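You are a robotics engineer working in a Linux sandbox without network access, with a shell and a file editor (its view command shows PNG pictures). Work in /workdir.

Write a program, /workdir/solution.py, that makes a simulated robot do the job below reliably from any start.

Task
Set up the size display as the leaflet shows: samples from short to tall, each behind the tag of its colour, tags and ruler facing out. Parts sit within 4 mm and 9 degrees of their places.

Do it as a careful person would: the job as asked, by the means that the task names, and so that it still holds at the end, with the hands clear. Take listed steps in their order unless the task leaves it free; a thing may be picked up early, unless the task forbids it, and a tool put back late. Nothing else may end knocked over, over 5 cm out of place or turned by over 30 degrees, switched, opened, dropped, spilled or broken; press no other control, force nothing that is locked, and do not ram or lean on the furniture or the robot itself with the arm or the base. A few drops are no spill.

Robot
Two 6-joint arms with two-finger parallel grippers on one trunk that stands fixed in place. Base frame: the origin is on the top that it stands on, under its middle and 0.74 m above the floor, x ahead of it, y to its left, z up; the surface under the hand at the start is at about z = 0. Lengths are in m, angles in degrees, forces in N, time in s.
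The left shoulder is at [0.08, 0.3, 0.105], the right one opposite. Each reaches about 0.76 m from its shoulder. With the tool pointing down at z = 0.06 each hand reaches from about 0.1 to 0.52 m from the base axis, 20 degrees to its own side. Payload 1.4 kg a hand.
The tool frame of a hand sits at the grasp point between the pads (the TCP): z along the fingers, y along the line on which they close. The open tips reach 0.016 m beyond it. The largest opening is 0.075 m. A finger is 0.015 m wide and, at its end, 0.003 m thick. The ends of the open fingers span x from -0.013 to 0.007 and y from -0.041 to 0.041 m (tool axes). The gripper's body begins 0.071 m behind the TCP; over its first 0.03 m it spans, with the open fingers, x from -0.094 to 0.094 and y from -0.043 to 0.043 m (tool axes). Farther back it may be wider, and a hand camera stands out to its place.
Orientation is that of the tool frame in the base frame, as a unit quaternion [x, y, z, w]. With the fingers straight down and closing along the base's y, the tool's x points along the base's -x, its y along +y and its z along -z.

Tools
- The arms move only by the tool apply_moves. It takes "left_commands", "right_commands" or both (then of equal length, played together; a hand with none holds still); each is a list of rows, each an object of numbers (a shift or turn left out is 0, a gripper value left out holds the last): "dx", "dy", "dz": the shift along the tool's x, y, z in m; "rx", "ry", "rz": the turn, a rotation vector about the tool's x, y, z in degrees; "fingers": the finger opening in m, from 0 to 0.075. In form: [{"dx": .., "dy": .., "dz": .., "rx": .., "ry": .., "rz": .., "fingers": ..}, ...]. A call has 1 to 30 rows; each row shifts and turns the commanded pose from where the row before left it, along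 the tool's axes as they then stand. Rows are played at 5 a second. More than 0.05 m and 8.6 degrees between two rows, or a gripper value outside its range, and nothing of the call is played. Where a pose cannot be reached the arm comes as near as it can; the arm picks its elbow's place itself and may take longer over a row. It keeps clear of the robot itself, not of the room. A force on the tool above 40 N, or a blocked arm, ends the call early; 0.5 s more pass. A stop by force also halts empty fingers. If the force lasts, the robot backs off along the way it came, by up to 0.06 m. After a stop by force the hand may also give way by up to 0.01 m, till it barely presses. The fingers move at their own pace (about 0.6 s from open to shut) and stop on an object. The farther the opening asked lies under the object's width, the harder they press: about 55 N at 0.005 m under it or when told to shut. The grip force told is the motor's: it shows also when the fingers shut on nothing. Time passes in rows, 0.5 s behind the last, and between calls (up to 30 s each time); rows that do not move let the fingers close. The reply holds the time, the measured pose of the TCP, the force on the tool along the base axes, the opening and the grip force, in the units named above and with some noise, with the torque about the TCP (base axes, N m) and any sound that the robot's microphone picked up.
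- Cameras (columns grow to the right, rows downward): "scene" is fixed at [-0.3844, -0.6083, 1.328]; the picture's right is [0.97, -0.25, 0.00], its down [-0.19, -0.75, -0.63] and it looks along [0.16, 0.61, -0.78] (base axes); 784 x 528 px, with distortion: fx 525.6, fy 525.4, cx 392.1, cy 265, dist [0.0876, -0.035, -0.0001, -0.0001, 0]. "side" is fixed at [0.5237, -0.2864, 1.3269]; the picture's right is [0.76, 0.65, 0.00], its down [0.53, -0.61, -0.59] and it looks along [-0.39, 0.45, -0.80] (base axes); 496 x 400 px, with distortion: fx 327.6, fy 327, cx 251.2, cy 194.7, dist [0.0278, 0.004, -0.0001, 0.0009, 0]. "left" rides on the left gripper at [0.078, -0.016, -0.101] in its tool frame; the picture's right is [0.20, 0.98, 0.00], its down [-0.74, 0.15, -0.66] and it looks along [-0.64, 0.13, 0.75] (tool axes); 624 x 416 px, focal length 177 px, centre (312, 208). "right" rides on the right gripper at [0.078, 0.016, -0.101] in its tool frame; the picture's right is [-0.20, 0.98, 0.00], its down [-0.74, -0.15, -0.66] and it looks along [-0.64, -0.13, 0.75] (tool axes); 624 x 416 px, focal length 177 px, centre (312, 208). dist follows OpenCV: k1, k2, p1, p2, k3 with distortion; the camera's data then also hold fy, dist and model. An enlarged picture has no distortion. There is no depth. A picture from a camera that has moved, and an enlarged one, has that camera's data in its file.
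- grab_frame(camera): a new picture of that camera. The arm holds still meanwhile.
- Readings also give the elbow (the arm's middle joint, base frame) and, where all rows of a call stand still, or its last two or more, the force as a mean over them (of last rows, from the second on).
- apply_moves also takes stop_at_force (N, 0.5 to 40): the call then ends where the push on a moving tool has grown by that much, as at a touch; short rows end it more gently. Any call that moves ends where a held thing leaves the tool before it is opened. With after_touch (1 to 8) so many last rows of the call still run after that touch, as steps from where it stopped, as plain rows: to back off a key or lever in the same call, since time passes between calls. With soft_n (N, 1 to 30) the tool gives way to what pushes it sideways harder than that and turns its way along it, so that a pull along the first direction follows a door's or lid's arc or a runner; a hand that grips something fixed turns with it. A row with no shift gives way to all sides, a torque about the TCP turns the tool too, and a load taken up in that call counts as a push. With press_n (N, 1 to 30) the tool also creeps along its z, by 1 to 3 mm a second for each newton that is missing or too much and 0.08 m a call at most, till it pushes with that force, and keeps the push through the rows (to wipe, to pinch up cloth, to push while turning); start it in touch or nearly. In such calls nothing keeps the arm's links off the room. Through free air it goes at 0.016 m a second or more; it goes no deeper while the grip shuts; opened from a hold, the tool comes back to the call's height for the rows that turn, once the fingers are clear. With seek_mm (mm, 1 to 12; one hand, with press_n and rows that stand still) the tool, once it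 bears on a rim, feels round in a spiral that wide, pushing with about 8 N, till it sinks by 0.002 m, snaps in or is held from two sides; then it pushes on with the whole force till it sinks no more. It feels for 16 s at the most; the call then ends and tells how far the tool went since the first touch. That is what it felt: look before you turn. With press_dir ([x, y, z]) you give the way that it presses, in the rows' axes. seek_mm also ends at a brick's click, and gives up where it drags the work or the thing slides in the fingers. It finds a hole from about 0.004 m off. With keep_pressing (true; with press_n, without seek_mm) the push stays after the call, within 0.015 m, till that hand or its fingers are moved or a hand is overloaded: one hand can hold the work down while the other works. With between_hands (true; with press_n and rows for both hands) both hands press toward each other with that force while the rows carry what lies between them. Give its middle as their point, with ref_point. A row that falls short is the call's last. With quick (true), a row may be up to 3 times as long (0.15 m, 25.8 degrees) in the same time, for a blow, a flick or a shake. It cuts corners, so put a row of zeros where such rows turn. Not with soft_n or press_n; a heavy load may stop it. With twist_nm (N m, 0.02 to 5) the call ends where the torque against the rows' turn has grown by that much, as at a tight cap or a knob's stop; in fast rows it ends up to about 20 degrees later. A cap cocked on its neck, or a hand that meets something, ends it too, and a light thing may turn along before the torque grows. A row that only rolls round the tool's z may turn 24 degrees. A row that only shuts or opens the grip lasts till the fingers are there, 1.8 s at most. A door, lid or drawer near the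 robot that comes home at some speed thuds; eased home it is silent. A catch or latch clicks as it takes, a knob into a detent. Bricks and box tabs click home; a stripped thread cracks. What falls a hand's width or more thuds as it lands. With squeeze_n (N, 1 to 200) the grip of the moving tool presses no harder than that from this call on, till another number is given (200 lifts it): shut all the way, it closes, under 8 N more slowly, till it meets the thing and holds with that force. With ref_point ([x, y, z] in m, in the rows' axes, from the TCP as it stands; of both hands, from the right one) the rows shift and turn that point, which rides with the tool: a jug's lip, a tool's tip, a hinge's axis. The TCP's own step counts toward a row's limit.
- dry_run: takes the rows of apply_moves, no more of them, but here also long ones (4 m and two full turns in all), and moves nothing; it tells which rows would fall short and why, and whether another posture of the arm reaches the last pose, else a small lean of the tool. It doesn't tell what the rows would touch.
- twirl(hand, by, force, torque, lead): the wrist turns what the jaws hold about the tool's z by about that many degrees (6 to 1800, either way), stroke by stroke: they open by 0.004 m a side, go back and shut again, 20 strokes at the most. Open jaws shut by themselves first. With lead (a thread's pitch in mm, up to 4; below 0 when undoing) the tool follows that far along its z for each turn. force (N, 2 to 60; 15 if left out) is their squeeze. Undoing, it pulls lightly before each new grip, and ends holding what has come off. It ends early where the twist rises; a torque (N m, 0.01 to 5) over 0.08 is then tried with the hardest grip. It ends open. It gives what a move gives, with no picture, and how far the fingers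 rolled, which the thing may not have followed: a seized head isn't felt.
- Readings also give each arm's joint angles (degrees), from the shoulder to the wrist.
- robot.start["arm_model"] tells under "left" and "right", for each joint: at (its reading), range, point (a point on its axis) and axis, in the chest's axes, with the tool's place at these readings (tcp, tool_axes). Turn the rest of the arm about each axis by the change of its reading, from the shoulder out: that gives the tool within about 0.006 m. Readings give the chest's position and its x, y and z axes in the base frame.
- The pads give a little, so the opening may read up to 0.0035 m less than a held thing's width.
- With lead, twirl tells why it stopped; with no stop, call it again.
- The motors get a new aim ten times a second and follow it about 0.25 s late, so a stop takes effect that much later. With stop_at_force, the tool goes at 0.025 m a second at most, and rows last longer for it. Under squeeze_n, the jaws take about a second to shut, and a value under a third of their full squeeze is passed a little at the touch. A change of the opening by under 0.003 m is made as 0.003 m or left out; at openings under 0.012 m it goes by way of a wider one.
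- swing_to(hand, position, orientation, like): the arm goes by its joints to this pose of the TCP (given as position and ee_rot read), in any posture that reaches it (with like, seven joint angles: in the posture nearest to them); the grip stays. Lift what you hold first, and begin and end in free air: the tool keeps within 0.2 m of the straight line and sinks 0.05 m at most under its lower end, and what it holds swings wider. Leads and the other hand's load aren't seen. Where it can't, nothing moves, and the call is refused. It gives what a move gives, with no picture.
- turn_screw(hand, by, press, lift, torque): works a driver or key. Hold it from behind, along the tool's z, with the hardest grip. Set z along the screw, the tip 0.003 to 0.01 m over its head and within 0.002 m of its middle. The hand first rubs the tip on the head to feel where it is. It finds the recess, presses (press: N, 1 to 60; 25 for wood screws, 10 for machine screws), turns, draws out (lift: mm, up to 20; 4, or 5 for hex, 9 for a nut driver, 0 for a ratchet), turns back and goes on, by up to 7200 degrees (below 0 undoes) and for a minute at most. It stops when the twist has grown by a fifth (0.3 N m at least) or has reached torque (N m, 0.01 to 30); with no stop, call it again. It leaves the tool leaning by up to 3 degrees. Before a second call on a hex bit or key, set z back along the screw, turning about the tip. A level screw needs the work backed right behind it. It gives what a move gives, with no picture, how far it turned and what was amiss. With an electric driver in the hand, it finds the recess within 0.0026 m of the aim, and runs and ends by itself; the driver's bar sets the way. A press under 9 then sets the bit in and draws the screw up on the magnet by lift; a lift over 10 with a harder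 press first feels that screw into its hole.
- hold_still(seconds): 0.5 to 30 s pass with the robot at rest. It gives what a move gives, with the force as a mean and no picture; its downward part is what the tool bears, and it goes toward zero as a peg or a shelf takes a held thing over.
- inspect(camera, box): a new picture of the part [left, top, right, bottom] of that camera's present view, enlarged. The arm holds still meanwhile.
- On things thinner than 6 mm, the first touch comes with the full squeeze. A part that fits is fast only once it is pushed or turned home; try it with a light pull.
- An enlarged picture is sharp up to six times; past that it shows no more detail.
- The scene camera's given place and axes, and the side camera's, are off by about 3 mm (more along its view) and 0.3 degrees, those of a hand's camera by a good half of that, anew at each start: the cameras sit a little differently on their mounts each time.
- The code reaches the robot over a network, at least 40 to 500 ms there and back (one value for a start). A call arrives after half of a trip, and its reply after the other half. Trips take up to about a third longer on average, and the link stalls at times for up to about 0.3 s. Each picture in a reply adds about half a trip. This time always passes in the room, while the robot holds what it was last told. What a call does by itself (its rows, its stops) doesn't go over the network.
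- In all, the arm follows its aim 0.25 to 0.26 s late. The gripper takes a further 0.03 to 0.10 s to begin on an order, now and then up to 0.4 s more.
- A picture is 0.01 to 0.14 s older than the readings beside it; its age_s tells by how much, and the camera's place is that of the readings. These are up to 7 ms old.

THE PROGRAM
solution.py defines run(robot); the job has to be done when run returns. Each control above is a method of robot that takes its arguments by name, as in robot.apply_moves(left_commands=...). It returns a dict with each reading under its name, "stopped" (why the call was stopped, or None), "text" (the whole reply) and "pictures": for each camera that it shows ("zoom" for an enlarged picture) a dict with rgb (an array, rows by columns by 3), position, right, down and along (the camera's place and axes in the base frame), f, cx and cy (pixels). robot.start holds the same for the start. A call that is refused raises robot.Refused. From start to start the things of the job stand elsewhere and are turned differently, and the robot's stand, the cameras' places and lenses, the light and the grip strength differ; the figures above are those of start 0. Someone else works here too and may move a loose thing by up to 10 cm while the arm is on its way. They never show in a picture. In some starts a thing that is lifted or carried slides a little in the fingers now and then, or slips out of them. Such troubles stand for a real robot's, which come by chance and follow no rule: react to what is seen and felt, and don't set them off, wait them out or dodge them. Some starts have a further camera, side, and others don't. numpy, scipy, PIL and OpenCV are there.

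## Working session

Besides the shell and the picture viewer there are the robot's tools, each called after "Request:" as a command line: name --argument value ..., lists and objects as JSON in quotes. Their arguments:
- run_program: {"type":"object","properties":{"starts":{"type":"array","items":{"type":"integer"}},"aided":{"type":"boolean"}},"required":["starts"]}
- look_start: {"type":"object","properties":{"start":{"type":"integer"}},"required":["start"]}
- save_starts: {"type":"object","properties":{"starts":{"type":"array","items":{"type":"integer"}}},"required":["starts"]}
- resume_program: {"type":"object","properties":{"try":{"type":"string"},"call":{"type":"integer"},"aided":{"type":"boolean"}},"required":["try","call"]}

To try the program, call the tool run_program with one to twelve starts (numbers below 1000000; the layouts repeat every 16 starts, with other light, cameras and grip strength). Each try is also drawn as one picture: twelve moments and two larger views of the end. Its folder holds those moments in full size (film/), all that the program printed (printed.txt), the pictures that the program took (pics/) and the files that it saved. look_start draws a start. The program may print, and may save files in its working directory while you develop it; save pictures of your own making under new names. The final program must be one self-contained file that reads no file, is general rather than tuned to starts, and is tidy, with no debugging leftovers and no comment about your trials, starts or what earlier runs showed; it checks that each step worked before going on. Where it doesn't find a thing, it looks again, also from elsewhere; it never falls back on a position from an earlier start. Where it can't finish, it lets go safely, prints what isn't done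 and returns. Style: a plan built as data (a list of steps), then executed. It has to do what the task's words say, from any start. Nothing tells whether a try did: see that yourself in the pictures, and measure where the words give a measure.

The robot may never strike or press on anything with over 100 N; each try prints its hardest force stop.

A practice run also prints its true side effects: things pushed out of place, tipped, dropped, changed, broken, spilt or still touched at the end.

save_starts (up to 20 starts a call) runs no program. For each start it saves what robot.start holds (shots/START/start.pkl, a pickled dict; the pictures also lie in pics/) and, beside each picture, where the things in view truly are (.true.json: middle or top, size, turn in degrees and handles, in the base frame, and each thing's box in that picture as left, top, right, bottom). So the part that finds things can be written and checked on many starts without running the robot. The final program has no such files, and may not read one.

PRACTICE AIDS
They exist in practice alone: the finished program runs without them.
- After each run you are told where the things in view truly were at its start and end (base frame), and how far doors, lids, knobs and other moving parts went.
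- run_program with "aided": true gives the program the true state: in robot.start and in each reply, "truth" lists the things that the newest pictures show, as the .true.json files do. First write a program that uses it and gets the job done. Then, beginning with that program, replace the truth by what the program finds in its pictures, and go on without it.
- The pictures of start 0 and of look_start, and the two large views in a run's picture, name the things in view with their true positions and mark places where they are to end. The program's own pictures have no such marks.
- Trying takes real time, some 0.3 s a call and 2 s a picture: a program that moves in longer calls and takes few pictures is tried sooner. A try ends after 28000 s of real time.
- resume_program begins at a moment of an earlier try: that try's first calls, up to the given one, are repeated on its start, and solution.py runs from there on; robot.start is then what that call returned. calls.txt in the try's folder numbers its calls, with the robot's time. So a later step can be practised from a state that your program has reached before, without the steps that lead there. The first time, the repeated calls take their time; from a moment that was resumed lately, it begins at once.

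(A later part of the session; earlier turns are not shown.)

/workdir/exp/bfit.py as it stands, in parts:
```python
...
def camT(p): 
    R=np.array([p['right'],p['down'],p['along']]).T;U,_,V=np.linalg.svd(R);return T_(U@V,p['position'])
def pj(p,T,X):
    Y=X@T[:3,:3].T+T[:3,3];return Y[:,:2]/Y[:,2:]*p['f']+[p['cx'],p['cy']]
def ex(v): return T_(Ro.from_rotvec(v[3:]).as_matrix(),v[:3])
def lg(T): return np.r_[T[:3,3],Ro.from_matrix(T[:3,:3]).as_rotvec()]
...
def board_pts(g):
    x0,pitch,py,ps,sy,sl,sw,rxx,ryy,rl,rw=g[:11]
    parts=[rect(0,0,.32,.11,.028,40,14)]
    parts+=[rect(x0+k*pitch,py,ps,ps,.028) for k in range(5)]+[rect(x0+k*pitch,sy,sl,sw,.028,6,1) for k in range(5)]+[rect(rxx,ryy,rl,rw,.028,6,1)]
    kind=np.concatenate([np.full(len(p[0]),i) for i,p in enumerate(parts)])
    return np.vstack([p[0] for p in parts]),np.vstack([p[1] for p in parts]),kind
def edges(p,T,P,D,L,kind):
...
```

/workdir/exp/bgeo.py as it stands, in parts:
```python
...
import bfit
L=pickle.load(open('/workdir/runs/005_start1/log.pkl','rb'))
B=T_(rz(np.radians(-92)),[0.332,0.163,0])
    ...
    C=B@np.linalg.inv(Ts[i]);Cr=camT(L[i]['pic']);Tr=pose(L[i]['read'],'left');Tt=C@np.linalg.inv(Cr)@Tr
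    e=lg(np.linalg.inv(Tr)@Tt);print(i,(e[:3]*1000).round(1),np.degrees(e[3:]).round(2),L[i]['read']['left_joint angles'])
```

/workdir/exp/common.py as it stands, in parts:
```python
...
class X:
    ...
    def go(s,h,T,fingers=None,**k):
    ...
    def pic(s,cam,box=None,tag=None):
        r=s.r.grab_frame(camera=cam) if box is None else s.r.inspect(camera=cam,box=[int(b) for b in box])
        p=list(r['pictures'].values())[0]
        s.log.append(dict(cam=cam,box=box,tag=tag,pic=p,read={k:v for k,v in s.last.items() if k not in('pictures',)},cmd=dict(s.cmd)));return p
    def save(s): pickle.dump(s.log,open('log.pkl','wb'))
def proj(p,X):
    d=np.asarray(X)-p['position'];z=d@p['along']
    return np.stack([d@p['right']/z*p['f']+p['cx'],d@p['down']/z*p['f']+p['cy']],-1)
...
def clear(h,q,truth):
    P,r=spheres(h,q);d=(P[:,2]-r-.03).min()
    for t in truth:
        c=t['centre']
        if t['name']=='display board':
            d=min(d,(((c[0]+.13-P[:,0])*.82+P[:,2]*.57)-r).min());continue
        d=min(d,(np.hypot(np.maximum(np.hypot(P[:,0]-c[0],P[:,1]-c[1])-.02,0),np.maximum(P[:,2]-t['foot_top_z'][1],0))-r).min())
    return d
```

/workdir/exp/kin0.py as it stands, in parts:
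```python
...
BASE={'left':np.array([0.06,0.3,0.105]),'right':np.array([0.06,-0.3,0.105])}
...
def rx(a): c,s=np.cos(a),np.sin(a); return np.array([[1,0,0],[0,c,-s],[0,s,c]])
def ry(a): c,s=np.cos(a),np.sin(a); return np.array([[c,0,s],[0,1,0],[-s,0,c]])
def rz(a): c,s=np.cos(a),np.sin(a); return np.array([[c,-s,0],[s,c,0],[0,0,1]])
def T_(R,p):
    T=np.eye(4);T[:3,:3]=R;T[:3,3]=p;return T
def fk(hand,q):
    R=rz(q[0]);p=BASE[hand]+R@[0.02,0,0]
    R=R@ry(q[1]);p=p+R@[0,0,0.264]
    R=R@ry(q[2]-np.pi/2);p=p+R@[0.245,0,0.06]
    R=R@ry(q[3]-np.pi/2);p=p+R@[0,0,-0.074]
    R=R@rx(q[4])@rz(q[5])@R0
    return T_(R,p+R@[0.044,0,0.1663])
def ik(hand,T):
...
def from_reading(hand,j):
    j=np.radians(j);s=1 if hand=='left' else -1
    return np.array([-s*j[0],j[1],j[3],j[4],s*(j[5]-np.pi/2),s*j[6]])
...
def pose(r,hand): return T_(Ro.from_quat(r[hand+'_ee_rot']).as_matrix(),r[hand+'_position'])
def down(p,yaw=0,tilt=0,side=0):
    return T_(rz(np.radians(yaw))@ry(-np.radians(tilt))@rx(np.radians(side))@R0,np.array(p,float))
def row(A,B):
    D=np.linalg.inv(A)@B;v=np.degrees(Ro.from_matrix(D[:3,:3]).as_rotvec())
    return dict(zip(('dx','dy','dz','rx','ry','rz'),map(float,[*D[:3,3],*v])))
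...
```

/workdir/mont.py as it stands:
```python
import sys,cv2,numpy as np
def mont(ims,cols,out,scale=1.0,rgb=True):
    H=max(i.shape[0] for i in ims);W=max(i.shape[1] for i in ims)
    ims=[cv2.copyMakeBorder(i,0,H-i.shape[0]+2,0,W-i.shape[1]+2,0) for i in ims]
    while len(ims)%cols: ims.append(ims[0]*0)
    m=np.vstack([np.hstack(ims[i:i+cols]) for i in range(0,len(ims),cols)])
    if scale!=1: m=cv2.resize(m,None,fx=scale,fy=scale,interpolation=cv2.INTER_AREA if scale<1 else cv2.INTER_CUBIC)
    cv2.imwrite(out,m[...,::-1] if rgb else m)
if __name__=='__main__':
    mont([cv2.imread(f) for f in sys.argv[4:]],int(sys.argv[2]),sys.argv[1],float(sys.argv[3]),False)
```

```bash
cd /workdir; cat > exp/cal.py <<'E'
from bfit import *
import glob
g=np.array([-.085,.053,.020,.03715,-.040,.0371,.0049,-.135,.020,.0289,.0036])
P,D,kind=board_pts(g)
def fit(p,T0):
    im=cv2.GaussianBlur(p['rgb'].astype(np.float32),(0,0),1)
    m=((im[...,1]>im[...,0]*1.03+2)&(im[...,1]>im[...,2]*1.03)).astype(np.float32)
    T=T0;best=None
    c=T0[:3,3];A=T_(np.eye(3),[0,0,.13])
    p['fl']=p['rgb'].astype(np.float32)
    for Lp in (30,20,14,10,7,5,4,3,2,2):
        e,n,ok=edges(p,T,P,D,Lp,kind)
        if Lp>12: ok&=kind==0
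        uv=pj(p,T,P);ok&=~((uv[:,1]>170)&(abs(uv[:,0]-300)<160))&((P@T[2,:3]+T[2,3])>.02)
        w=np.where(kind==0,.5,1)
        r=least_squares(lambda v:np.r_[(((pj(p,A@ex(v)@np.linalg.inv(A)@T,P)-e)*n).sum(1)*w)[ok],lg(np.linalg.inv(A)@A@ex(v)@np.linalg.inv(A)@T@np.linalg.inv(T0)@A)*Lp/6*np.array([100]*3+[20]*3)],np.zeros(6),loss='cauchy',f_scale=Lp/6,x_scale=1e-3)
        T=A@ex(r.x)@np.linalg.inv(A)@T
    return T,np.median(abs(r.fun)),(abs(r.fun)<.4).sum()
if __name__=='__main__':
  for d in sys.argv[1:]:
    L=pickle.load(open(d+'/log.pkl','rb'));b=[t for t in pickle.load(open(d+'/truth.pkl','rb')) if t['name']=='display board'][0]
    B=T_(rz(np.radians(b['yaw'])),[*b['centre'][:2],0]);out=[]
    for l in L:
        if l['tag']=='side': continue
        h=l['cam'];Cr=camT(l['pic']);T,med,n=fit(l['pic'],np.linalg.inv(Cr)@B)
        Tr=pose(l['read'],h);Tt=B@np.linalg.inv(T)@np.linalg.inv(Cr)@Tr;e=lg(np.linalg.inv(Tr)@Tt)
        q=from_reading(h,l['read'][h+'_joint angles'])
        out.append(dict(h=h,tag=l['tag'],T=T,Cr=Cr,Tr=Tr,q=q,cmd=l['cmd'][h],med=med,n=n,B=B))
        if d==sys.argv[1]: print(h[0],l['tag'],'%.2f %3d'%(med,n),(e[:3]*1000).round(1),np.degrees(e[3:]).round(2),np.degrees(q).round(),np.degrees(q-l['cmd'][h]).round(1))
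    pickle.dump(out,open(d+'/fit.pkl','wb'))
E
cd exp; python3 cal.py ../runs/006_start12 ../runs/006_start18 ../runs/006_start17 ../runs/006_start5; python3 - <<'E'
import pickle,numpy as np,sys
sys.path.insert(0,'/workdir/exp')
from kin0 import *
L=pickle.load(open('/workdir/runs/006_start5/log.pkl','rb'))
for l in L[:14]:
    print(l['read']['clock'],np.degrees(from_reading('left',l['read']['left_joint angles'])-l['cmd']['left']).round(1),[k for k in l['read'] if 'reach' in k])
E
grep -n "reach" /workdir/runs/006_start5/printed.txt | head
```

```text
l cal 0.07 229 [-2.7  0.4 -0.2] [-1.82 -0.18  3.75] [ 11. -40. 146.  34. -13. -21.] [-0.2  0.8 -0.9  0.7  0.4  0.3]
l hyst0+1 0.31  92 [-32.4 -45.6  51.6] [-0.52 -5.72  5.75] [ 12. -41. 146.  34. -13. -21.] [ 0.7  0.4 -0.4  0.4 -0.1  0.2]
l hyst0-1 0.32  95 [-33.4 -34.1  56.8] [ 1.66 -6.03  6.82] [ 11. -41. 146.  34. -13. -21.] [-0.1  0.4 -0.4  0.4 -0.  -0. ]
l hyst3+1 0.35  88 [-34.3 -37.6  56.7] [ 1.34 -6.08  6.76] [ 12. -41. 146.  34. -13. -21.] [ 0.1  0.4 -0.4  0.3 -0.1 -0. ]
l hyst3-1 0.29  97 [-36.3 -36.8  60. ] [ 2.28 -4.84  6.67] [ 11. -41. 146.  33. -13. -21.] [-0.   0.4 -0.3 -0.9 -0.1 -0. ]
l hyst4+1 0.32  85 [-37.6 -35.2  63. ] [ 2.65 -5.68  6.99] [ 12. -41. 146.  33. -13. -21.] [ 0.1  0.3 -0.3 -0.6  0.5 -0. ]
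l hyst4-1 0.35  82 [-43.6 -53.2  69.8] [ 1.73 -7.48  7.44] [ 12. -41. 146.  33. -14. -21.] [ 0.3  0.3 -0.3 -0.4 -0.6 -0. ]
l cal 0.33  35 [-45.6 -46.3  88.7] [-0.01 -2.87  3.64] [ 30. -16. 127.  70. -20.  -7.] [-0.3 -0.   0.4 -0.6  0.5 -0.5]
l cal 0.23 107 [-26.7 -17.4  67.4] [ 2.47 -0.24  4.58] [ 25. -39. 133.  61. -25. -20.] [ 0.4  0.2 -0.5  0.2  0.4  0.5]
l cal 0.04 234 [-5.8  1.3 -3.5] [-2.54 -0.07  3.42] [-30.   7.  90.  66.  22. -21.] [ 0.3 -0.9  0.9 -0.7 -0.4  0. ]
l cal 0.05 317 [-3.  -1.6  2.3] [-2.42 -1.24  4.28] [-18.  19.  73.  83. -10.  10.] [-0.2 -0.7  0.4 -0.4  0.7 -0.5]
l cal 0.07 266 [-5.9  6.8 -1.7] [-0.86  2.83  3.86] [-78.   7.  87.  69.  27. -84.] [ 0.1  0.9 -0.2  0.5 -0.2  0.6]
l cal 0.07 186 [-4.7  2.6  2.6] [-0.58  2.69  4.37] [-32.   8.  95.  65. -25. -87.] [-0.2 -0.3 -0.6  0.5  0.9  0.3]
l cal 0.11 223 [-6.   3.5 -0.6] [-1.    2.69  4.08] [-45.  12.  78.  67.  -4. -86.] [ 0.2 -0.7  0.4 -0.3 -0.3 -0.4]
l cal 0.24  70 [-18.5  28.5  39.8] [ 2.73 -2.28  5.35] [-73. -12. 117.  37.  18.  16.] [ 0.5  0.6 -0.5  0.6 -0.5 -0.7]
l cal 0.12 124 [-52.    4.6   8.3] [ 0.43  8.95 -0.22] [-51. -17. 104.  59.   9.  44.] [-0.2  0.5  0.6 -0.6  0.5 -0.8]
l cal 0.05 247 [ 2.  -2.1  3.2] [-0.1  -2.37  4.36] [-47.  13.  91.  36.   2.  77.] [-0.1 -0.6  0.6  0.2  0.6 -0.5]
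l cal 0.08 302 [-4.6 -3.3  1.1] [-1.48 -2.25  3.68] [-53.  25.  81.  58.  18.  43.] [ 0.3 -0.5  0.2 -0.1 -0.3  0.3]
l cal 0.06 213 [-3.4 -3.6  5.7] [-2.25 -1.99  4.2 ] [-52.  32.  53.  84.  -8.  34.] [-0.2 -0.9  0.9 -0.8  0.9  0.6]
l cal 0.06 310 [-2.1 -4.6 -0.1] [-0.95 -2.69  3.93] [-44.  21.  78.  76.  16.  53.] [-0.1  1.3 -1.2  0.8 -0.1 -0.6]
l cal 0.07 201 [-2.2  1.2  1.9] [-1.61 -1.33  4.15] [ -2. -32. 124.  60. -17.  19.] [-0.6  0.5 -0.8  0.3  0.9  0.7]
l cal 0.06 232 [-5.1  0.2  5.9] [-3.04 -0.2   4.11] [-48.  16.  67.  76. -23.  -1.] [ 0.3 -0.6  0.4 -0.3  0.4  0.2]
l cal 0.17  63 [ 7.  35.8 32.8] [-2.06 -4.34  5.02] [-63.   1. 100.  61.  11.  10.] [ 0.3  0.7 -0.4  0.4 -0.1 -0.8]
l cal 0.06 298 [-0.3 -2.1  3.3] [-1.16 -2.24  4.37] [-30.  -3.  92.  61.  -9.  49.] [-0.4  0.7  0.4 -0.1  0.9 -0.3]
l cal 0.07 269 [-5.4  5.4 -1.2] [-0.77  2.41  3.95] [-72.  -9. 103.  50.  22. -85.] [ 0.4  0.5 -0.6  0.6 -0.4  0.4]
l cal 0.24 109 [-20.4 -31.1  29.2] [-0.82 -0.91  3.88] [ -3. -14. 132.  34. -11. -23.] [-0.   0.7 -0.7  0.5  0.4 -0.7]
l cal 0.07 272 [-4.6 -2.   2.3] [-2.03 -2.02  3.84] [-36.  34.  68.  76.  -2.  30.] [ 0.4 -0.7  0.1 -0.3 -0.4 -0.5]
l cal 0.06 247 [-2.   1.4 -0.2] [-1.79 -1.19  3.93] [  4. -36. 115.  74.  -7.   5.] [-0.3  0.4 -0.8  0.2  0.4  0.5]
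l cal 0.48  59 [-28.8  24.4  54.9] [-1.28 -1.67  4.29] [-71.  -1. 100.  45.  11.  32.] [ 0.1 -0.4  0.3  0.7 -0.1 -0.7]
l cal 0.05 212 [-1.4 -1.8  2.7] [-1.37 -1.69  4.2 ] [-21. -15. 106.  49. -17.  38.] [-0.3  0.6 -1.  -0.1  0.7 -0.6]
l cal 0.06 285 [-4.  -3.9  0.5] [-1.41 -2.19  3.92] [-65.  -8. 100.  52.  27.  41.] [ 0.3 -0.5  0.5 -0.5 -0.2 -0.7]
l cal 0.07 232 [-2.3 -2.1  4.8] [-1.76 -1.94  4.41] [-47.  -8. 103.  54. -11.  37.] [-0.   0.8 -1.1  0.3  0.5  0.4]
r cal 0.24  81 [-45.  -38.3  90.7] [-8.71  5.53 -3.98] [ 51. -26. 119.  59. -14. -39.] [-0.2  0.3 -0.3  0.5  0.3  0.2]
r hyst0+1 0.37  75 [-46.8 -38.8 108.8] [-10.3    1.2   -5.81] [ 51. -26. 119.  59. -14. -39.] [ 0.4  0.2 -0.3  0.5  0.2 -0. ]
r hyst0-1 0.30  81 [-43.5 -36.8  92.1] [-7.19  3.63 -3.89] [ 51. -26. 119.  59. -14. -39.] [-0.2  0.2 -0.2  0.5  0.2 -0.1]
r hyst3+1 0.33  77 [-46.4 -36.8 109.2] [-9.83  0.82 -5.56] [ 51. -26. 119.  60. -14. -39.] [-0.3  0.2 -0.2  0.6  0.2  0.2]
r hyst3-1 0.31  79 [-44.4 -41.1  94.7] [-9.26  5.05 -4.03] [ 51. -26. 119.  59. -14. -39.] [ 0.   0.2 -0.2 -0.3  0.2 -0. ]
r hyst4+1 0.34  75 [-45.4 -39.  108.6] [-9.92  0.97 -5.33] [ 51. -26. 119.  59. -14. -39.] [ 0.   0.2 -0.2 -0.1  0.3  0.1]
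r hyst4-1 0.20  88 [-43.1 -40.1  87.7] [-8.4   5.79 -3.72] [ 51. -26. 119.  59. -15. -39.] [-0.1  0.2 -0.2 -0.1 -0.4 -0. ]
r cal 0.37  82 [  9.2 -61.5  10. ] [-5.54  2.87 -0.77] [ 78.  14.  71.  62.  -7. -12.] [-0.2 -0.6  0.5 -0.5 -0.5 -0.5]
r cal 0.22 218 [11.6 -8.6  2.7] [ 0.65  4.04 -0.6 ] [ 52.  -6. 106.  44.  -7.   7.] [ 0.2  0.7 -0.5  0.8 -0.2 -0.3]
r cal 0.32  59 [-58.1 -17.1  13.3] [ 6.11 13.92  5.64] [ 67.  13.  74.  57.   1. -46.] [ 0.1 -0.4  0.5 -0.6 -0.6  0.1]
r cal 0.30 106 [-76.7 -31.8   1.1] [ 1.51 16.13  4.86] [ 73.   8.  74.  65. -11. -50.] [-0.2  0.6 -0.1 -1.   0.4  0.3]
r cal 0.16 215 [ 9.8 -8.2  3. ] [ 0.49  4.06 -1.01] [ 54.  20.  76.  54. -13.   7.] [ 0.2 -1.   0.5  0.2  0.4 -0.2]
r cal 0.28  59 [-49.5 -37.8  21.7] [-7.27 17.33 -4.64] [ 50.  -3.  97.  70. -20. -16.] [ 0.1  0.7 -0.5 -0.5  0.6  0.5]
r cal 0.16 260 [  4.5 -13.8   4.5] [ 2.53  3.23 -1.32] [ 56.  17.  81.  55. -20. -19.] [-0.2 -1.1  1.3  0.4  0.1  0.3]
r cal 0.10  79 [-35.6  -9.8  84.2] [ 5.76  1.76 -3.03] [ 77.  17.  96.  35. -27.   2.] [-0.2  0.8 -0.3  0.6  0.4 -0.4]
r cal 0.19 254 [  4.4 -10.1   0.8] [ 1.88  3.63 -0.33] [43.  7. 82. 72. -4. -8.] [ 0.2  0.7  0.8 -0.9 -0.7  0.5]
4.8 [-0.4  0.4 -0.9  1.   0.9  0.6] []
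7.3 [ 0.   0.  -0.3  0.5  0.3  0.2] []
10.1 [ 0.1  0.1 -0.3  0.5 -0.1 -0.1] []
12.6 [ 0.2  0.1 -0.1 -0.1 -0.1 -0.1] []
15.1 [ 0.2  0.  -0.1 -1.1 -0.1 -0.1] []
17.6 [ 0.2  0.1 -0.1 -1.   0.4 -0.1] []
20.1 [ 0.3 -0.1 -0.1 -0.9 -0.6 -0.2] []
22.1 [-14.4 -21.2  17.3 -32.1   6.1 -13. ] []
23.8 [ -9.8   1.4  10.6 -22.7  11.2   1.4] []
27.7 [ -2.8   5.    8.7 -16.   11.9  -3.2] []
31.3 [ -4.3   3.4   5.6 -12.2  13.4  -0.2] []
38.2 [  0.7   7.4  18.1 -18.5   7.1  -5.8] []
41.9 [ -2.2   7.1   5.6 -11.8  13.6  -3.5] []
44.5 [ -2.8   4.4  13.2 -14.2  11.1  -4.4] []
```

```bash
cd /workdir; sed -n 1,12p runs/006_start5/printed.txt | cut -c1-200 | tail -4; cat > exp/cal2.py <<'E'
from bfit import *
from cal import fit
def tau(h,q):
    # gravity torque features: horizontal lever arms
    R=ry(q[1]);p1=R@[0,0,.264];R=R@ry(q[2]-np.pi/2);p2=R@[.245,0,.06];R=R@ry(q[3]-np.pi/2);p3=R@[0,0,-.074];R2=R@rx(q[4]);p4=R2@[0,0,-.08]
    t3=.5*p3[0]+.7*(p3[0]+p4[0])*1;t2=t3+(1.2+.5)*p2[0];t1=t2+(1.2+1.0+.7)*p1[0]
    t4=.7*(R.T@np.cross(p4,[0,0,-1]))[0]
    return 9.81*np.array([0,t1,t2,t3,t4,0])
def model(x,o,terms):
    q=o['q']+x[6:12]
    if 'sag' in terms: q=q+x[18:24]*tau(o['h'],o['q'])
    if 'gain' in terms: q=q+x[24:30]*(o['q']-[0,0,1.6,1,0,0])
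    if 'hys' in terms: q=q+x[30:36]*np.clip((o['q']-o['cmd'])/.008,-1,1)
    T=fk(o['h'],q)@np.linalg.inv(fk(o['h'],o['q']))@o['Tr']
    if 'tool' in terms: T=T@ex(x[12:18])
    if 'base' in terms: A=T_(np.eye(3),BASE[o['h']]);T=A@ex(x[36:42])@np.linalg.inv(A)@T
    return T
def solve(O,terms):
    def res(x,reg=1):
        B=O[0]['B']@ex(x[:6]*[1,1,0,0,0,1]);R=[]
        for o in O:
            e=lg(np.linalg.inv(model(x,o,terms))@B@np.linalg.inv(o['T'])@np.linalg.inv(o['Cr'])@o['Tr']);R.append(e*[1000,1000,1000,180,180,180])
        return np.r_[np.ravel(R),x[:6]*[3e3,3e3,1,1,1,200],x[6:]*3] if reg else np.array(R)
    r=least_squares(res,np.zeros(42),loss='soft_l1',x_scale=1e-2);return r.x,res(r.x,0)/[1,1,1,np.pi,np.pi,np.pi]
if __name__=='__main__':
 for d in sys.argv[1:]:
  F=pickle.load(open(d+'/fit.pkl','rb'));L=[l for l in pickle.load(open(d+'/log.pkl','rb')) if l['tag']!='side']
  for h in ('left','right'):
    O=[o for o in F if o['h']==h and (o['med']<.1 and o['n']>180 or o['n']>210)]
    if len(O)<2: continue
    x,R=solve(O,('tool',))
    for o,l in zip(F,L):
        if o['h']==h:
            C=model(x,o,('tool',))@np.linalg.inv(o['Tr'])@o['Cr'];o['T'],o['med'],o['n']=fit(l['pic'],np.linalg.inv(C)@o['B'])
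    O=[o for o in F if o['h']==h and o['med']<.2 and o['n']>170]
    print(d,h,len(O))
    for terms in [(),('tool',),('sag',),('tool','sag'),('tool','sag','hys'),('tool','sag','gain'),('tool','sag','base'),('tool','sag','gain','hys','base')]:
        x,R=solve(O,terms);print('  ',terms,np.sqrt((R**2).mean(0)).round(2),'off',np.degrees(x[6:12]).round(2),'tool',(x[12:15]*1000).round(1),np.degrees(x[15:18]).round(2))
        if len(terms)>4: print('     sag',np.degrees(x[18:24]).round(2),'gain',x[24:30].round(3),'hys',np.degrees(x[30:36]).round(2),'base',(x[36:39]*1000).round(1),np.degrees(x[39:42]).round(2))
  pickle.dump(F,open(d+'/fit2.pkl','wb'))
E
cd exp; time python3 cal2.py ../runs/006_start12 ../runs/006_start18
```

```text
left_elbow: [-0.0799, 0.27
!! None clock: 23.0
left_position: [0.2734, 0.3153, 0.0818]
left_ee_rot: [0.107, 0.941, -0.034, 0.319]
../runs/006_start12 left 20
   () [1.59 2.36 0.92 0.32 0.26 0.24] off [-1.69  0.38 -0.31 -0.83  2.67 -3.25] tool [0. 0. 0.] [0. 0. 0.]
   ('tool',) [0.93 0.76 0.86 0.28 0.32 0.22] off [-1.6   0.08 -0.01 -0.66  2.6  -5.47] tool [-2.8 -3.4  0.9] [-0.06 -0.18 -2.08]
   ('sag',) [1.65 2.25 0.95 0.32 0.23 0.24] off [-1.68  0.22 -1.53 -0.84  2.67 -3.22] tool [ 0. -0. -0.] [-0. -0. -0.]
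   ('tool', 'sag') [0.9  0.74 0.83 0.29 0.24 0.23] off [-1.64 -0.33 -1.72 -0.56  2.71 -4.79] tool [-2.8 -3.   2. ] [ 0.01 -0.08 -1.48]
   ('tool', 'sag', 'hys') [0.75 0.54 0.82 0.27 0.23 0.23] off [-1.68 -0.36 -1.29 -0.67  2.73 -4.88] tool [-3.  -3.   1.4] [ 0.02 -0.09 -1.63]
   ('tool', 'sag', 'gain') [0.75 0.77 0.8  0.27 0.2  0.23] off [-1.68  0.34 -2.59 -0.82  2.69 -4.68] tool [-2.8 -2.9  1.4] [ 0.02 -0.08 -1.29]
   ('tool', 'sag', 'base') [0.48 0.53 0.28 0.09 0.07 0.14] off [-0.35  0.11  0.16 -0.83  2.21 -3.32] tool [-2.4 -1.7  2.5] [-0.02  0.05 -0.12]
   ('tool', 'sag', 'gain', 'hys', 'base') [0.26 0.37 0.21 0.06 0.07 0.06] off [-0.39  0.61 -0.5  -0.58  2.23 -2.79] tool [-2.4 -1.3  1.9] [-0.04  0.04  0.4 ]
     sag [ 0.   -0.    0.12  0.2   0.29 -0.  ] gain [-0.001  0.006  0.    -0.001 -0.005 -0.   ] hys [0.21 0.04 0.03 0.03 0.1  0.04] base [-1.9 -3.7 -1. ] [-0.17 -1.15 -0.39]
../runs/006_start12 right 3
   () [0.42 1.3  0.75 0.21 0.03 0.08] off [-1.01  2.27 -2.74  4.26 -0.94  0.84] tool [0. 0. 0.] [0. 0. 0.]
   ('tool',) [0.17 0.24 0.24 0.18 0.02 0.12] off [-1.31  1.14 -0.34  3.42 -0.69  0.33] tool [-7.3  0.9 -2.3] [-0.01 -0.48 -0.77]
   ('sag',) [0.21 1.16 0.25 0.23 0.02 0.07] off [-1.05  3.16 -2.94  3.58 -0.79  0.9 ] tool [-0. -0.  0.] [-0. -0.  0.]
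   ('tool', 'sag') [0.12 0.16 0.21 0.1  0.03 0.14] off [-1.01  2.57 -7.7   4.79 -0.88 -0.01] tool [-6.2 -0.2  2.6] [ 0.04 -0.67 -0.78]
   ('tool', 'sag', 'hys') [0.03 0.04 0.03 0.02 0.01 0.01] off [-1.03  3.36 -0.77  5.11 -1.68  0.31] tool [-0.7  0.6 -0.4] [-0.67 -0.56 -0.45]
   ('tool', 'sag', 'gain') [0.   0.01 0.01 0.01 0.   0.  ] off [ 0.27  1.33  0.28  3.13 -1.39  0.42] tool [-8.6  0.7 -3.4] [-0.32 -1.21 -0.43]
   ('tool', 'sag', 'base') [0.02 0.03 0.08 0.03 0.01 0.05] off [ 0.36  0.45  0.68  4.63  0.61 -0.63] tool [-2.3 -2.   3.9] [ 0.65 -0.07  0.48]
   ('tool', 'sag', 'gain', 'hys', 'base') [0. 0. 0. 0. 0. 0.] off [-0.36  0.22  0.24  0.64 -0.65  0.42] tool [-4.   0.3 -1.9] [ 0.12 -0.01 -0.42]
     sag [-0.   -0.11  0.69  0.54 -0.31  0.  ] gain [-0.003 -0.002  0.002 -0.001  0.011  0.007] hys [ 0.02 -0.16  0.24 -0.22  0.34  0.03] base [7.3 5.2 7.9] [ 0.26 -0.2  -0.36]
../runs/006_start18 left 15
   () [0.99 1.34 0.63 0.29 0.19 0.19] off [-0.58  0.54 -0.08  1.09  1.03 -1.12] tool [0. 0. 0.] [0. 0. 0.]
   ('tool',) [0.56 0.81 0.71 0.25 0.14 0.18] off [-0.36  0.28  0.24  1.29  0.83 -3.76] tool [-4.1 -2.5  0.9] [-0.31 -0.27 -2.68]
   ('sag',) [1.   1.44 0.64 0.28 0.19 0.17] off [-0.52  1.01  0.03  0.91  1.04 -1.13] tool [-0. -0. -0.] [ 0. -0.  0.]
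   ('tool', 'sag') [0.58 1.17 0.57 0.23 0.12 0.16] off [-0.3   0.7  -2.45  1.6   0.88 -5.06] tool [-5.  -3.2  2.7] [-0.29 -0.27 -4.04]
   ('tool', 'sag', 'hys') [0.62 1.01 0.41 0.19 0.16 0.19] off [ 0.01  0.93 -3.48  1.66  0.88 -3.53] tool [-5.3 -2.6  3.3] [-0.22 -0.17 -2.49]
   ('tool', 'sag', 'gain') [0.57 0.82 0.52 0.2  0.15 0.24] off [-0.45  2.88 -4.99  1.68  0.88 -4.43] tool [-4.1 -2.7  2.8] [-0.25 -0.24 -3.34]
   ('tool', 'sag', 'base') [0.38 0.51 0.38 0.1  0.1  0.13] off [-0.3   0.39  0.67  1.1   0.79 -2.89] tool [-3.1 -1.7  2.3] [-0.23 -0.06 -1.91]
   ('tool', 'sag', 'gain', 'hys', 'base') [0.31 0.38 0.21 0.07 0.09 0.05] off [-0.22  0.44  0.93  0.72  0.61 -0.95] tool [-3.2 -0.4  2.5] [-0.24 -0.01  0.05]
     sag [-0.    0.05 -0.07  0.77 -0.4  -0.  ] gain [ 0.001  0.    -0.     0.006 -0.01  -0.001] hys [0.26 0.09 0.01 0.05 0.08 0.06] base [6.5 0.5 0.9] [-0.1  -0.96 -0.22]
../runs/006_start18 right 14
   () [1.25 0.88 0.8  0.14 0.14 0.22] off [-2.2   1.3  -0.6   3.76  2.18 -0.54] tool [0. 0. 0.] [0. 0. 0.]
   ('tool',) [1.12 0.56 0.85 0.11 0.11 0.22] off [-2.11  1.3  -0.98  4.27  2.27  0.03] tool [1.5 0.2 1.6] [0.18 0.04 0.56]
   ('sag',) [1.21 0.94 0.68 0.13 0.11 0.22] off [-2.18  1.35  0.36  3.49  2.13 -0.61] tool [-0.  0. -0.] [ 0.  0. -0.]
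   ('tool', 'sag') [1.12 0.58 0.59 0.07 0.11 0.21] off [-2.05  1.14  1.53  4.01  2.13 -1.9 ] tool [ 1.8 -1.2  2.1] [ 0.13  0.   -1.33]
   ('tool', 'sag', 'hys') [0.81 0.34 0.5  0.05 0.09 0.14] off [-2.06  1.14  1.24  3.96  2.16  0.84] tool [1.6 1.3 2.2] [0.06 0.02 1.23]
   ('tool', 'sag', 'gain') [1.1  0.37 0.34 0.07 0.1  0.21] off [-1.    1.26  1.17  3.52  2.17 -1.03] tool [ 0.6 -1.   0.6] [ 0.19 -0.03 -0.55]
   ('tool', 'sag', 'base') [0.94 0.41 0.25 0.05 0.09 0.16] off [-0.39 -0.71  1.56  4.66  2.51 -2.4 ] tool [ 0.3 -1.9 -3.4] [ 0.27 -0.1  -1.59]
   ('tool', 'sag', 'gain', 'hys', 'base') [0.43 0.18 0.13 0.03 0.06 0.05] off [-0.42  0.18  0.62  4.47  2.67 -0.54] tool [ 0.5 -0.1 -1.6] [ 0.24 -0.14  0.05]
     sag [ 0.    0.09 -0.06  0.32  3.51 -0.  ] gain [-0.001 -0.004 -0.     0.     0.018 -0.001] hys [ 0.25  0.03 -0.02  0.01  0.08  0.05] base [15.5  0.1 -6.5] [ 0.58 -1.   -0.42]
real	1m17.029s
user	2m3.359s
sys	0m0.209s
```

```bash
cd /workdir
cat exp/kin0.py exp/common.py > solution.py; cat >> solution.py <<'E'
def run(robot):
    x=X(robot);h='left';truth=robot.start['truth']
    pickle.dump(truth,open('truth.pkl','wb'))
    def zoom(names,k=.9):
        p=x.pic(h,None,'full')
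        for t in truth:
            if t['name'] in names:
                c=np.array(t['centre']);u,v=proj(p,c);w=max(35,k*max(t['size'])*177/((c-p['position'])@p['along']))
                if 0<u<624 and 0<v<416: x.pic(h,[max(0,u-1.5*w),max(0,v-w),min(624,u+1.5*w),min(416,v+w)],t['name'])
                names=[n for n in names if n!=t['name']]
    S=robot.start['pictures']['scene']
    x.go(h,down([0.36,0.2,0.21],-20,25))
    a=np.radians(10);x.go(h,down([0.06+.17*np.cos(a),0.3+.17*np.sin(a),0.215],10,18));zoom(['plinth','short ruler','size tag'])
    for c in ([.13,.05,.04],[.3,-.12,.05],[.43,.05,.03],[.16,-.067,.04]):
        u,v=proj(S,c);x.pic('scene',[u-50,v-40,u+50,v+40],'scene')
    x.go(h,down([.2,.12,.2],-55,25));x.go(h,down([.17,.08,.16],-70,15));zoom(['match case','monocular','penlight'],.7)
    x.go(h,down([.33,.12,.19],-30,15));x.go(h,down([.39,.09,.12],-30,15));zoom(['pill capsule'],.7)
    x.go(h,down([.33,.1,.14],-110,0));zoom(['key light','size tag'],.7)
    x.go(h,down([.36,.16,.14],0,0))
    q0=ik(h,down([.36,.16,.07],0,0));q1=ik(h,down([.36,.16,.08],0,0));print(np.degrees(q0-q1))
    d=np.radians([.3,.8,.8,.6,.65,.6])
    def play(qs):
        Ts=[fk(h,x.cmd[h])]+[fk(h,q) for q in qs];x.cmd[h]=qs[-1]
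        r=robot.apply_moves(left_commands=[row(a,b) for a,b in zip(Ts,Ts[1:])]);return r
    def rep(tag,r,q):
        print(tag,((np.array(r[h+'_position'])-fk(h,q)[:3,3])*1000).round(1),np.degrees(from_reading(h,r[h+'_joint angles'])-q).round(2),r[h+'_ft_force'],r[h+'_wrist_torque'])
    x.go(h,q1);rng=np.random.default_rng(0)
    for mode in ('ff','ffslow','dither','dither2'):
      for k in range(8):
        p=np.array([.36,.16,.07])+rng.uniform(-.002,.002,3);q0=ik(h,down(p));q1=ik(h,down(p+[0,0,.01]))
        s=np.sign(q0-q1+1e-6);q1=q0-s*np.maximum(abs(q0-q1),np.radians(.3))
        if mode.startswith('ff'):
            n=4 if mode=='ff' else 10
            r=play([q1-s*d]*2+[q1+s*d*.8]+[q1+(q0-q1)*t+s*d for t in np.arange(1,n+1)/n]+[q0+s*d])
        elif mode=='dither': r=play([q0+d*a*(-1)**i for i,a in enumerate(np.linspace(2.2,.8,10))]+[q0,q0])
        else: r=play([q0+d*a*(-1)**(i//2) for i,a in enumerate(np.linspace(1.8,.8,16))]+[q0,q0])
        rep(mode,r,q0)
        if k==7: rep('  relax',play([q0,q0]),q0)
    x.go(h,down([.36,.16,.14],0,0))
    r=robot.apply_moves(left_commands=[{'dz':-.03}]*4);print([k for k in r if k not in robot.start]);print(r['text'][-400:])
    for i in range(2): r=robot.apply_moves(left_commands=[{}]);print(r[h+'_position'],r[h+'_joint angles'])
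    r=robot.apply_moves(left_commands=[{'dz':.03},{}]);print(r[h+'_position'],r[h+'_joint angles'])
    x.save()
E
```

```text
(no output)
```

Request:
run_program --starts '[1]' --aided true

```text
start 1: the program crashed; ended at 83 s after 44 calls; force stops 0; side effects: none; picture: runs/007_start1/film.png
truly, at the start (base frame, m): display board middle [0.332, 0.163, 0.014], turned -92.0 degrees; short ruler middle [0.218, 0.257, 0.087], turned -87.0 degrees; plinth middle [0.299, 0.47, 0.014], turned 0.0 degrees; key light middle [0.156, 0.129, 0.027], turned -115.0 degrees; size tag middle [0.229, 0.048, 0.032], turned -87.0 degrees; plinth middle [0.259, 0.381, 0.014], turned -133.0 degrees; pill capsule middle [0.439, 0.05, 0.034], turned 150.0 degrees; size tag middle [0.22, 0.207, 0.032], turned -87.0 degrees; plinth middle [0.486, 0.405, 0.014], turned -150.0 degrees; match case middle [0.104, 0.029, 0.042], turned 151.0 degrees; size tag middle [0.232, -0.005, 0.032], turned -87.0 degrees; plinth middle [0.458, 0.484, 0.014], turned -67.0 degrees; monocular middle [0.16, -0.067, 0.05], turned -153.0 degrees; size tag middle [0.223, 0.154, 0.032], turned -87.0 degrees; plinth middle [0.201, 0.477, 0.014], turned 88.0 degrees; penlight middle [0.308, -0.122, 0.066], turned -108.0 degrees
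truly, at the end (base frame, m): display board middle [0.332, 0.163, 0.014], turned -92.0 degrees; short ruler middle [0.218, 0.257, 0.087], turned -87.0 degrees; plinth middle [0.299, 0.47, 0.014], turned 0.0 degrees; key light middle [0.156, 0.129, 0.027], turned -115.0 degrees; size tag middle [0.229, 0.048, 0.032], turned -87.0 degrees; plinth middle [0.259, 0.381, 0.014], turned -133.0 degrees; pill capsule middle [0.439, 0.05, 0.034], turned 150.0 degrees; size tag middle [0.22, 0.207, 0.032], turned -87.0 degrees; plinth middle [0.486, 0.405, 0.014], turned -150.0 degrees; match case middle [0.104, 0.029, 0.042], turned 151.0 degrees; size tag middle [0.232, -0.005, 0.032], turned -87.0 degrees; plinth middle [0.458, 0.484, 0.014], turned -67.0 degrees; monocular middle [0.16, -0.067, 0.05], turned -153.0 degrees; size tag middle [0.223, 0.154, 0.032], turned -87.0 degrees; plinth middle [0.201, 0.477, 0.014], turned 88.0 degrees; penlight middle [0.308, -0.122, 0.066], turned -108.0 degrees
21  0.38 -0.09  0.3   0.42] [-0.3, 0.3, 1.3] [0.02, 0.05, -0.03]
ff [-0.9  1.1 -1.5] [0.19 0.25 0.13 0.12 0.   0.21] [-0.2, 0.1, 1.4] [-0.05, 0.05, -0.01]
ff [-1.4  0.1 -1.2] [-0.04 -0.06  0.37 -0.11  0.1   0.24] [-0.3, -1.5, 1.8] [-0.01, 0.05, 0.03]
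ff [-2.   0.7 -2. ] [-0.07  0.04  0.48 -0.02  0.1   0.37] [0.3, -0.4, 1.5] [-0.02, 0.06, 0.0]
ff [-0.6  0.6 -1.6] [ 0.01  0.35 -0.03  0.19  0.3   0.29] [-0.7, 0.8, 0.4] [-0.05, 0.02, -0.01]
ff [-1.9  0.8 -0.8] [-0.06  0.03  0.14  0.33  0.2   0.26] [0.4, 0.1, 0.1] [-0.04, 0.03, -0.04]
ff [-2.5  0.2 -2.9] [-0.16  0.34  0.37  0.09  0.3   0.76] [0.7, -0.9, 1.2] [-0.02, 0.05, -0.01]
  relax [-3.  -0.4 -2.6] [-0.26  0.24  0.37  0.19  0.2   0.56] [0.0, -0.3, 0.6] [0.03, 0.01, 0.01]
ffslow [-3.   0.8 -0.9] [-0.12 -0.11  0.43  0.28  0.1   0.52] [0.2, 0.1, 1.0] [-0.03, 0.05, -0.01]
ffslow [-2.5 -0.5 -0.2] [-0.27  0.14 -0.04  0.5   0.1   0.47] [0.1, 0.0, 0.9] [-0.02, 0.03, -0.01]
ffslow [-2.1  0.  -1.2] [-0.24  0.12  0.08  0.3   0.3   0.54] [-1.2, -1.0, 0.8] [0.01, 0.02, -0.02]
ffslow [-2.3 -0.5 -0.5] [-0.22  0.16 -0.02  0.46  0.1   0.42] [0.5, -0.9, 0.5] [-0.02, 0.06, -0.01]
ffslow [-2.1  0.  -0.9] [-0.17  0.26 -0.1   0.45  0.2   0.37] [-1.6, -0.2, -0.1] [0.0, 0.04, 0.01]
ffslow [-1.5 -0.3  0. ] [-0.16  0.37 -0.45  0.78  0.3   0.56] [-0.6, 0.0, 0.5] [0.02, 0.03, -0.01]
ffslow [-0.5  0.1  0.1] [-0.08  0.51 -0.62  0.8   0.3   0.38] [0.6, -1.1, 0.9] [0.02, 0.05, -0.01]
ffslow [-1.5  0.3 -0.3] [-0.19  0.26 -0.25  0.59  0.5   0.69] [0.1, 0.8, 1.3] [-0.05, 0.01, -0.04]
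  relax [-1.5 -0.6 -0.1] [-0.29  0.26 -0.25  0.59  0.3   0.39] [-1.3, -0.7, -0.4] [-0.01, 0.0, 0.02]
Traceback (most recent call last):
  File "solution.py", line 117, in run
    elif mode=='dither': r=play([q0+d*a*(-1)**i for i,a in enumerate(np.linspace(2.2,.8,10))]+[q0,q0])
                           ~~~~^^^^^^^^^^^^^^^^^^^^^^^^^^^^^^^^^^^^^^^^^^^^^^^^^^^^^^^^^^^^^^^^^^^^^^^
  File "solution.py", line 106, in play
    r=robot.apply_moves(left_commands=[row(a,b) for a,b in zip(Ts,Ts[1:])]);return r
Refused: row 2 steps farther than a row can; nothing moved
```

```bash
cd /workdir; head -c 900 runs/007_start1/printed.txt; ls runs/007_start1/pics/*.png | xargs -n1 basename | tr '\n' ' '; python3 mont.py tmp/a.png 3 0.7 $(ls runs/007_start1/pics/*_zoom.png)
```

```text
[ 0.      0.2979  1.8731 -2.171   0.      0.    ]
ff [-1.8  1.2 -2. ] [0.04 0.2  0.21 0.28 0.3  0.76] [-0.2, 0.6, 1.0] [-0.02, 0.06, 0.0]
ff [-1.2  1.1 -2.6] [-0.02  0.21  0.38 -0.09  0.3   0.42] [-0.3, 0.3, 1.3] [0.02, 0.05, -0.03]
ff [-0.9  1.1 -1.5] [0.19 0.25 0.13 0.12 0.   0.21] [-0.2, 0.1, 1.4] [-0.05, 0.05, -0.01]
ff [-1.4  0.1 -1.2] [-0.04 -0.06  0.37 -0.11  0.1   0.24] [-0.3, -1.5, 1.8] [-0.01, 0.05, 0.03]
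ff [-2.   0.7 -2. ] [-0.07  0.04  0.48 -0.02  0.1   0.37] [0.3, -0.4, 1.5] [-0.02, 0.06, 0.0]
ff [-0.6  0.6 -1.6] [ 0.01  0.35 -0.03  0.19  0.3   0.29] [-0.7, 0.8, 0.4] [-0.05, 0.02, -0.01]
ff [-1.9  0.8 -0.8] [-0.06  0.03  0.14  0.33  0.2   0.26] [0.4, 0.1, 0.1] [-0.04, 0.03, -0.04]
ff [-2.5  0.2 -2.9] [-0.16  0.34  0.37  0.09  0.3   0.76] [0.7, -0.9, 1.2] [-0.02, 0.05, -0.01]
  relax [-3.  -0.4 -2.6] [-0.26  0.24  0.37  0.19  0.2   0.56] [0.0, -0.3, 0.6] [0.03, 0.01, 0.01]
f000_left.png 000_right.png 000_scene.png 000_side.png 003_left.png 004_zoom.png 006_zoom.png 007_zoom.png 008_zoom.png 009_zoom.png 010_zoom.png 014_left.png 015_zoom.png 016_zoom.png 017_zoom.png 021_left.png 022_zoom.png 025_left.png 026_zoom.png 027_zoom.png 
```

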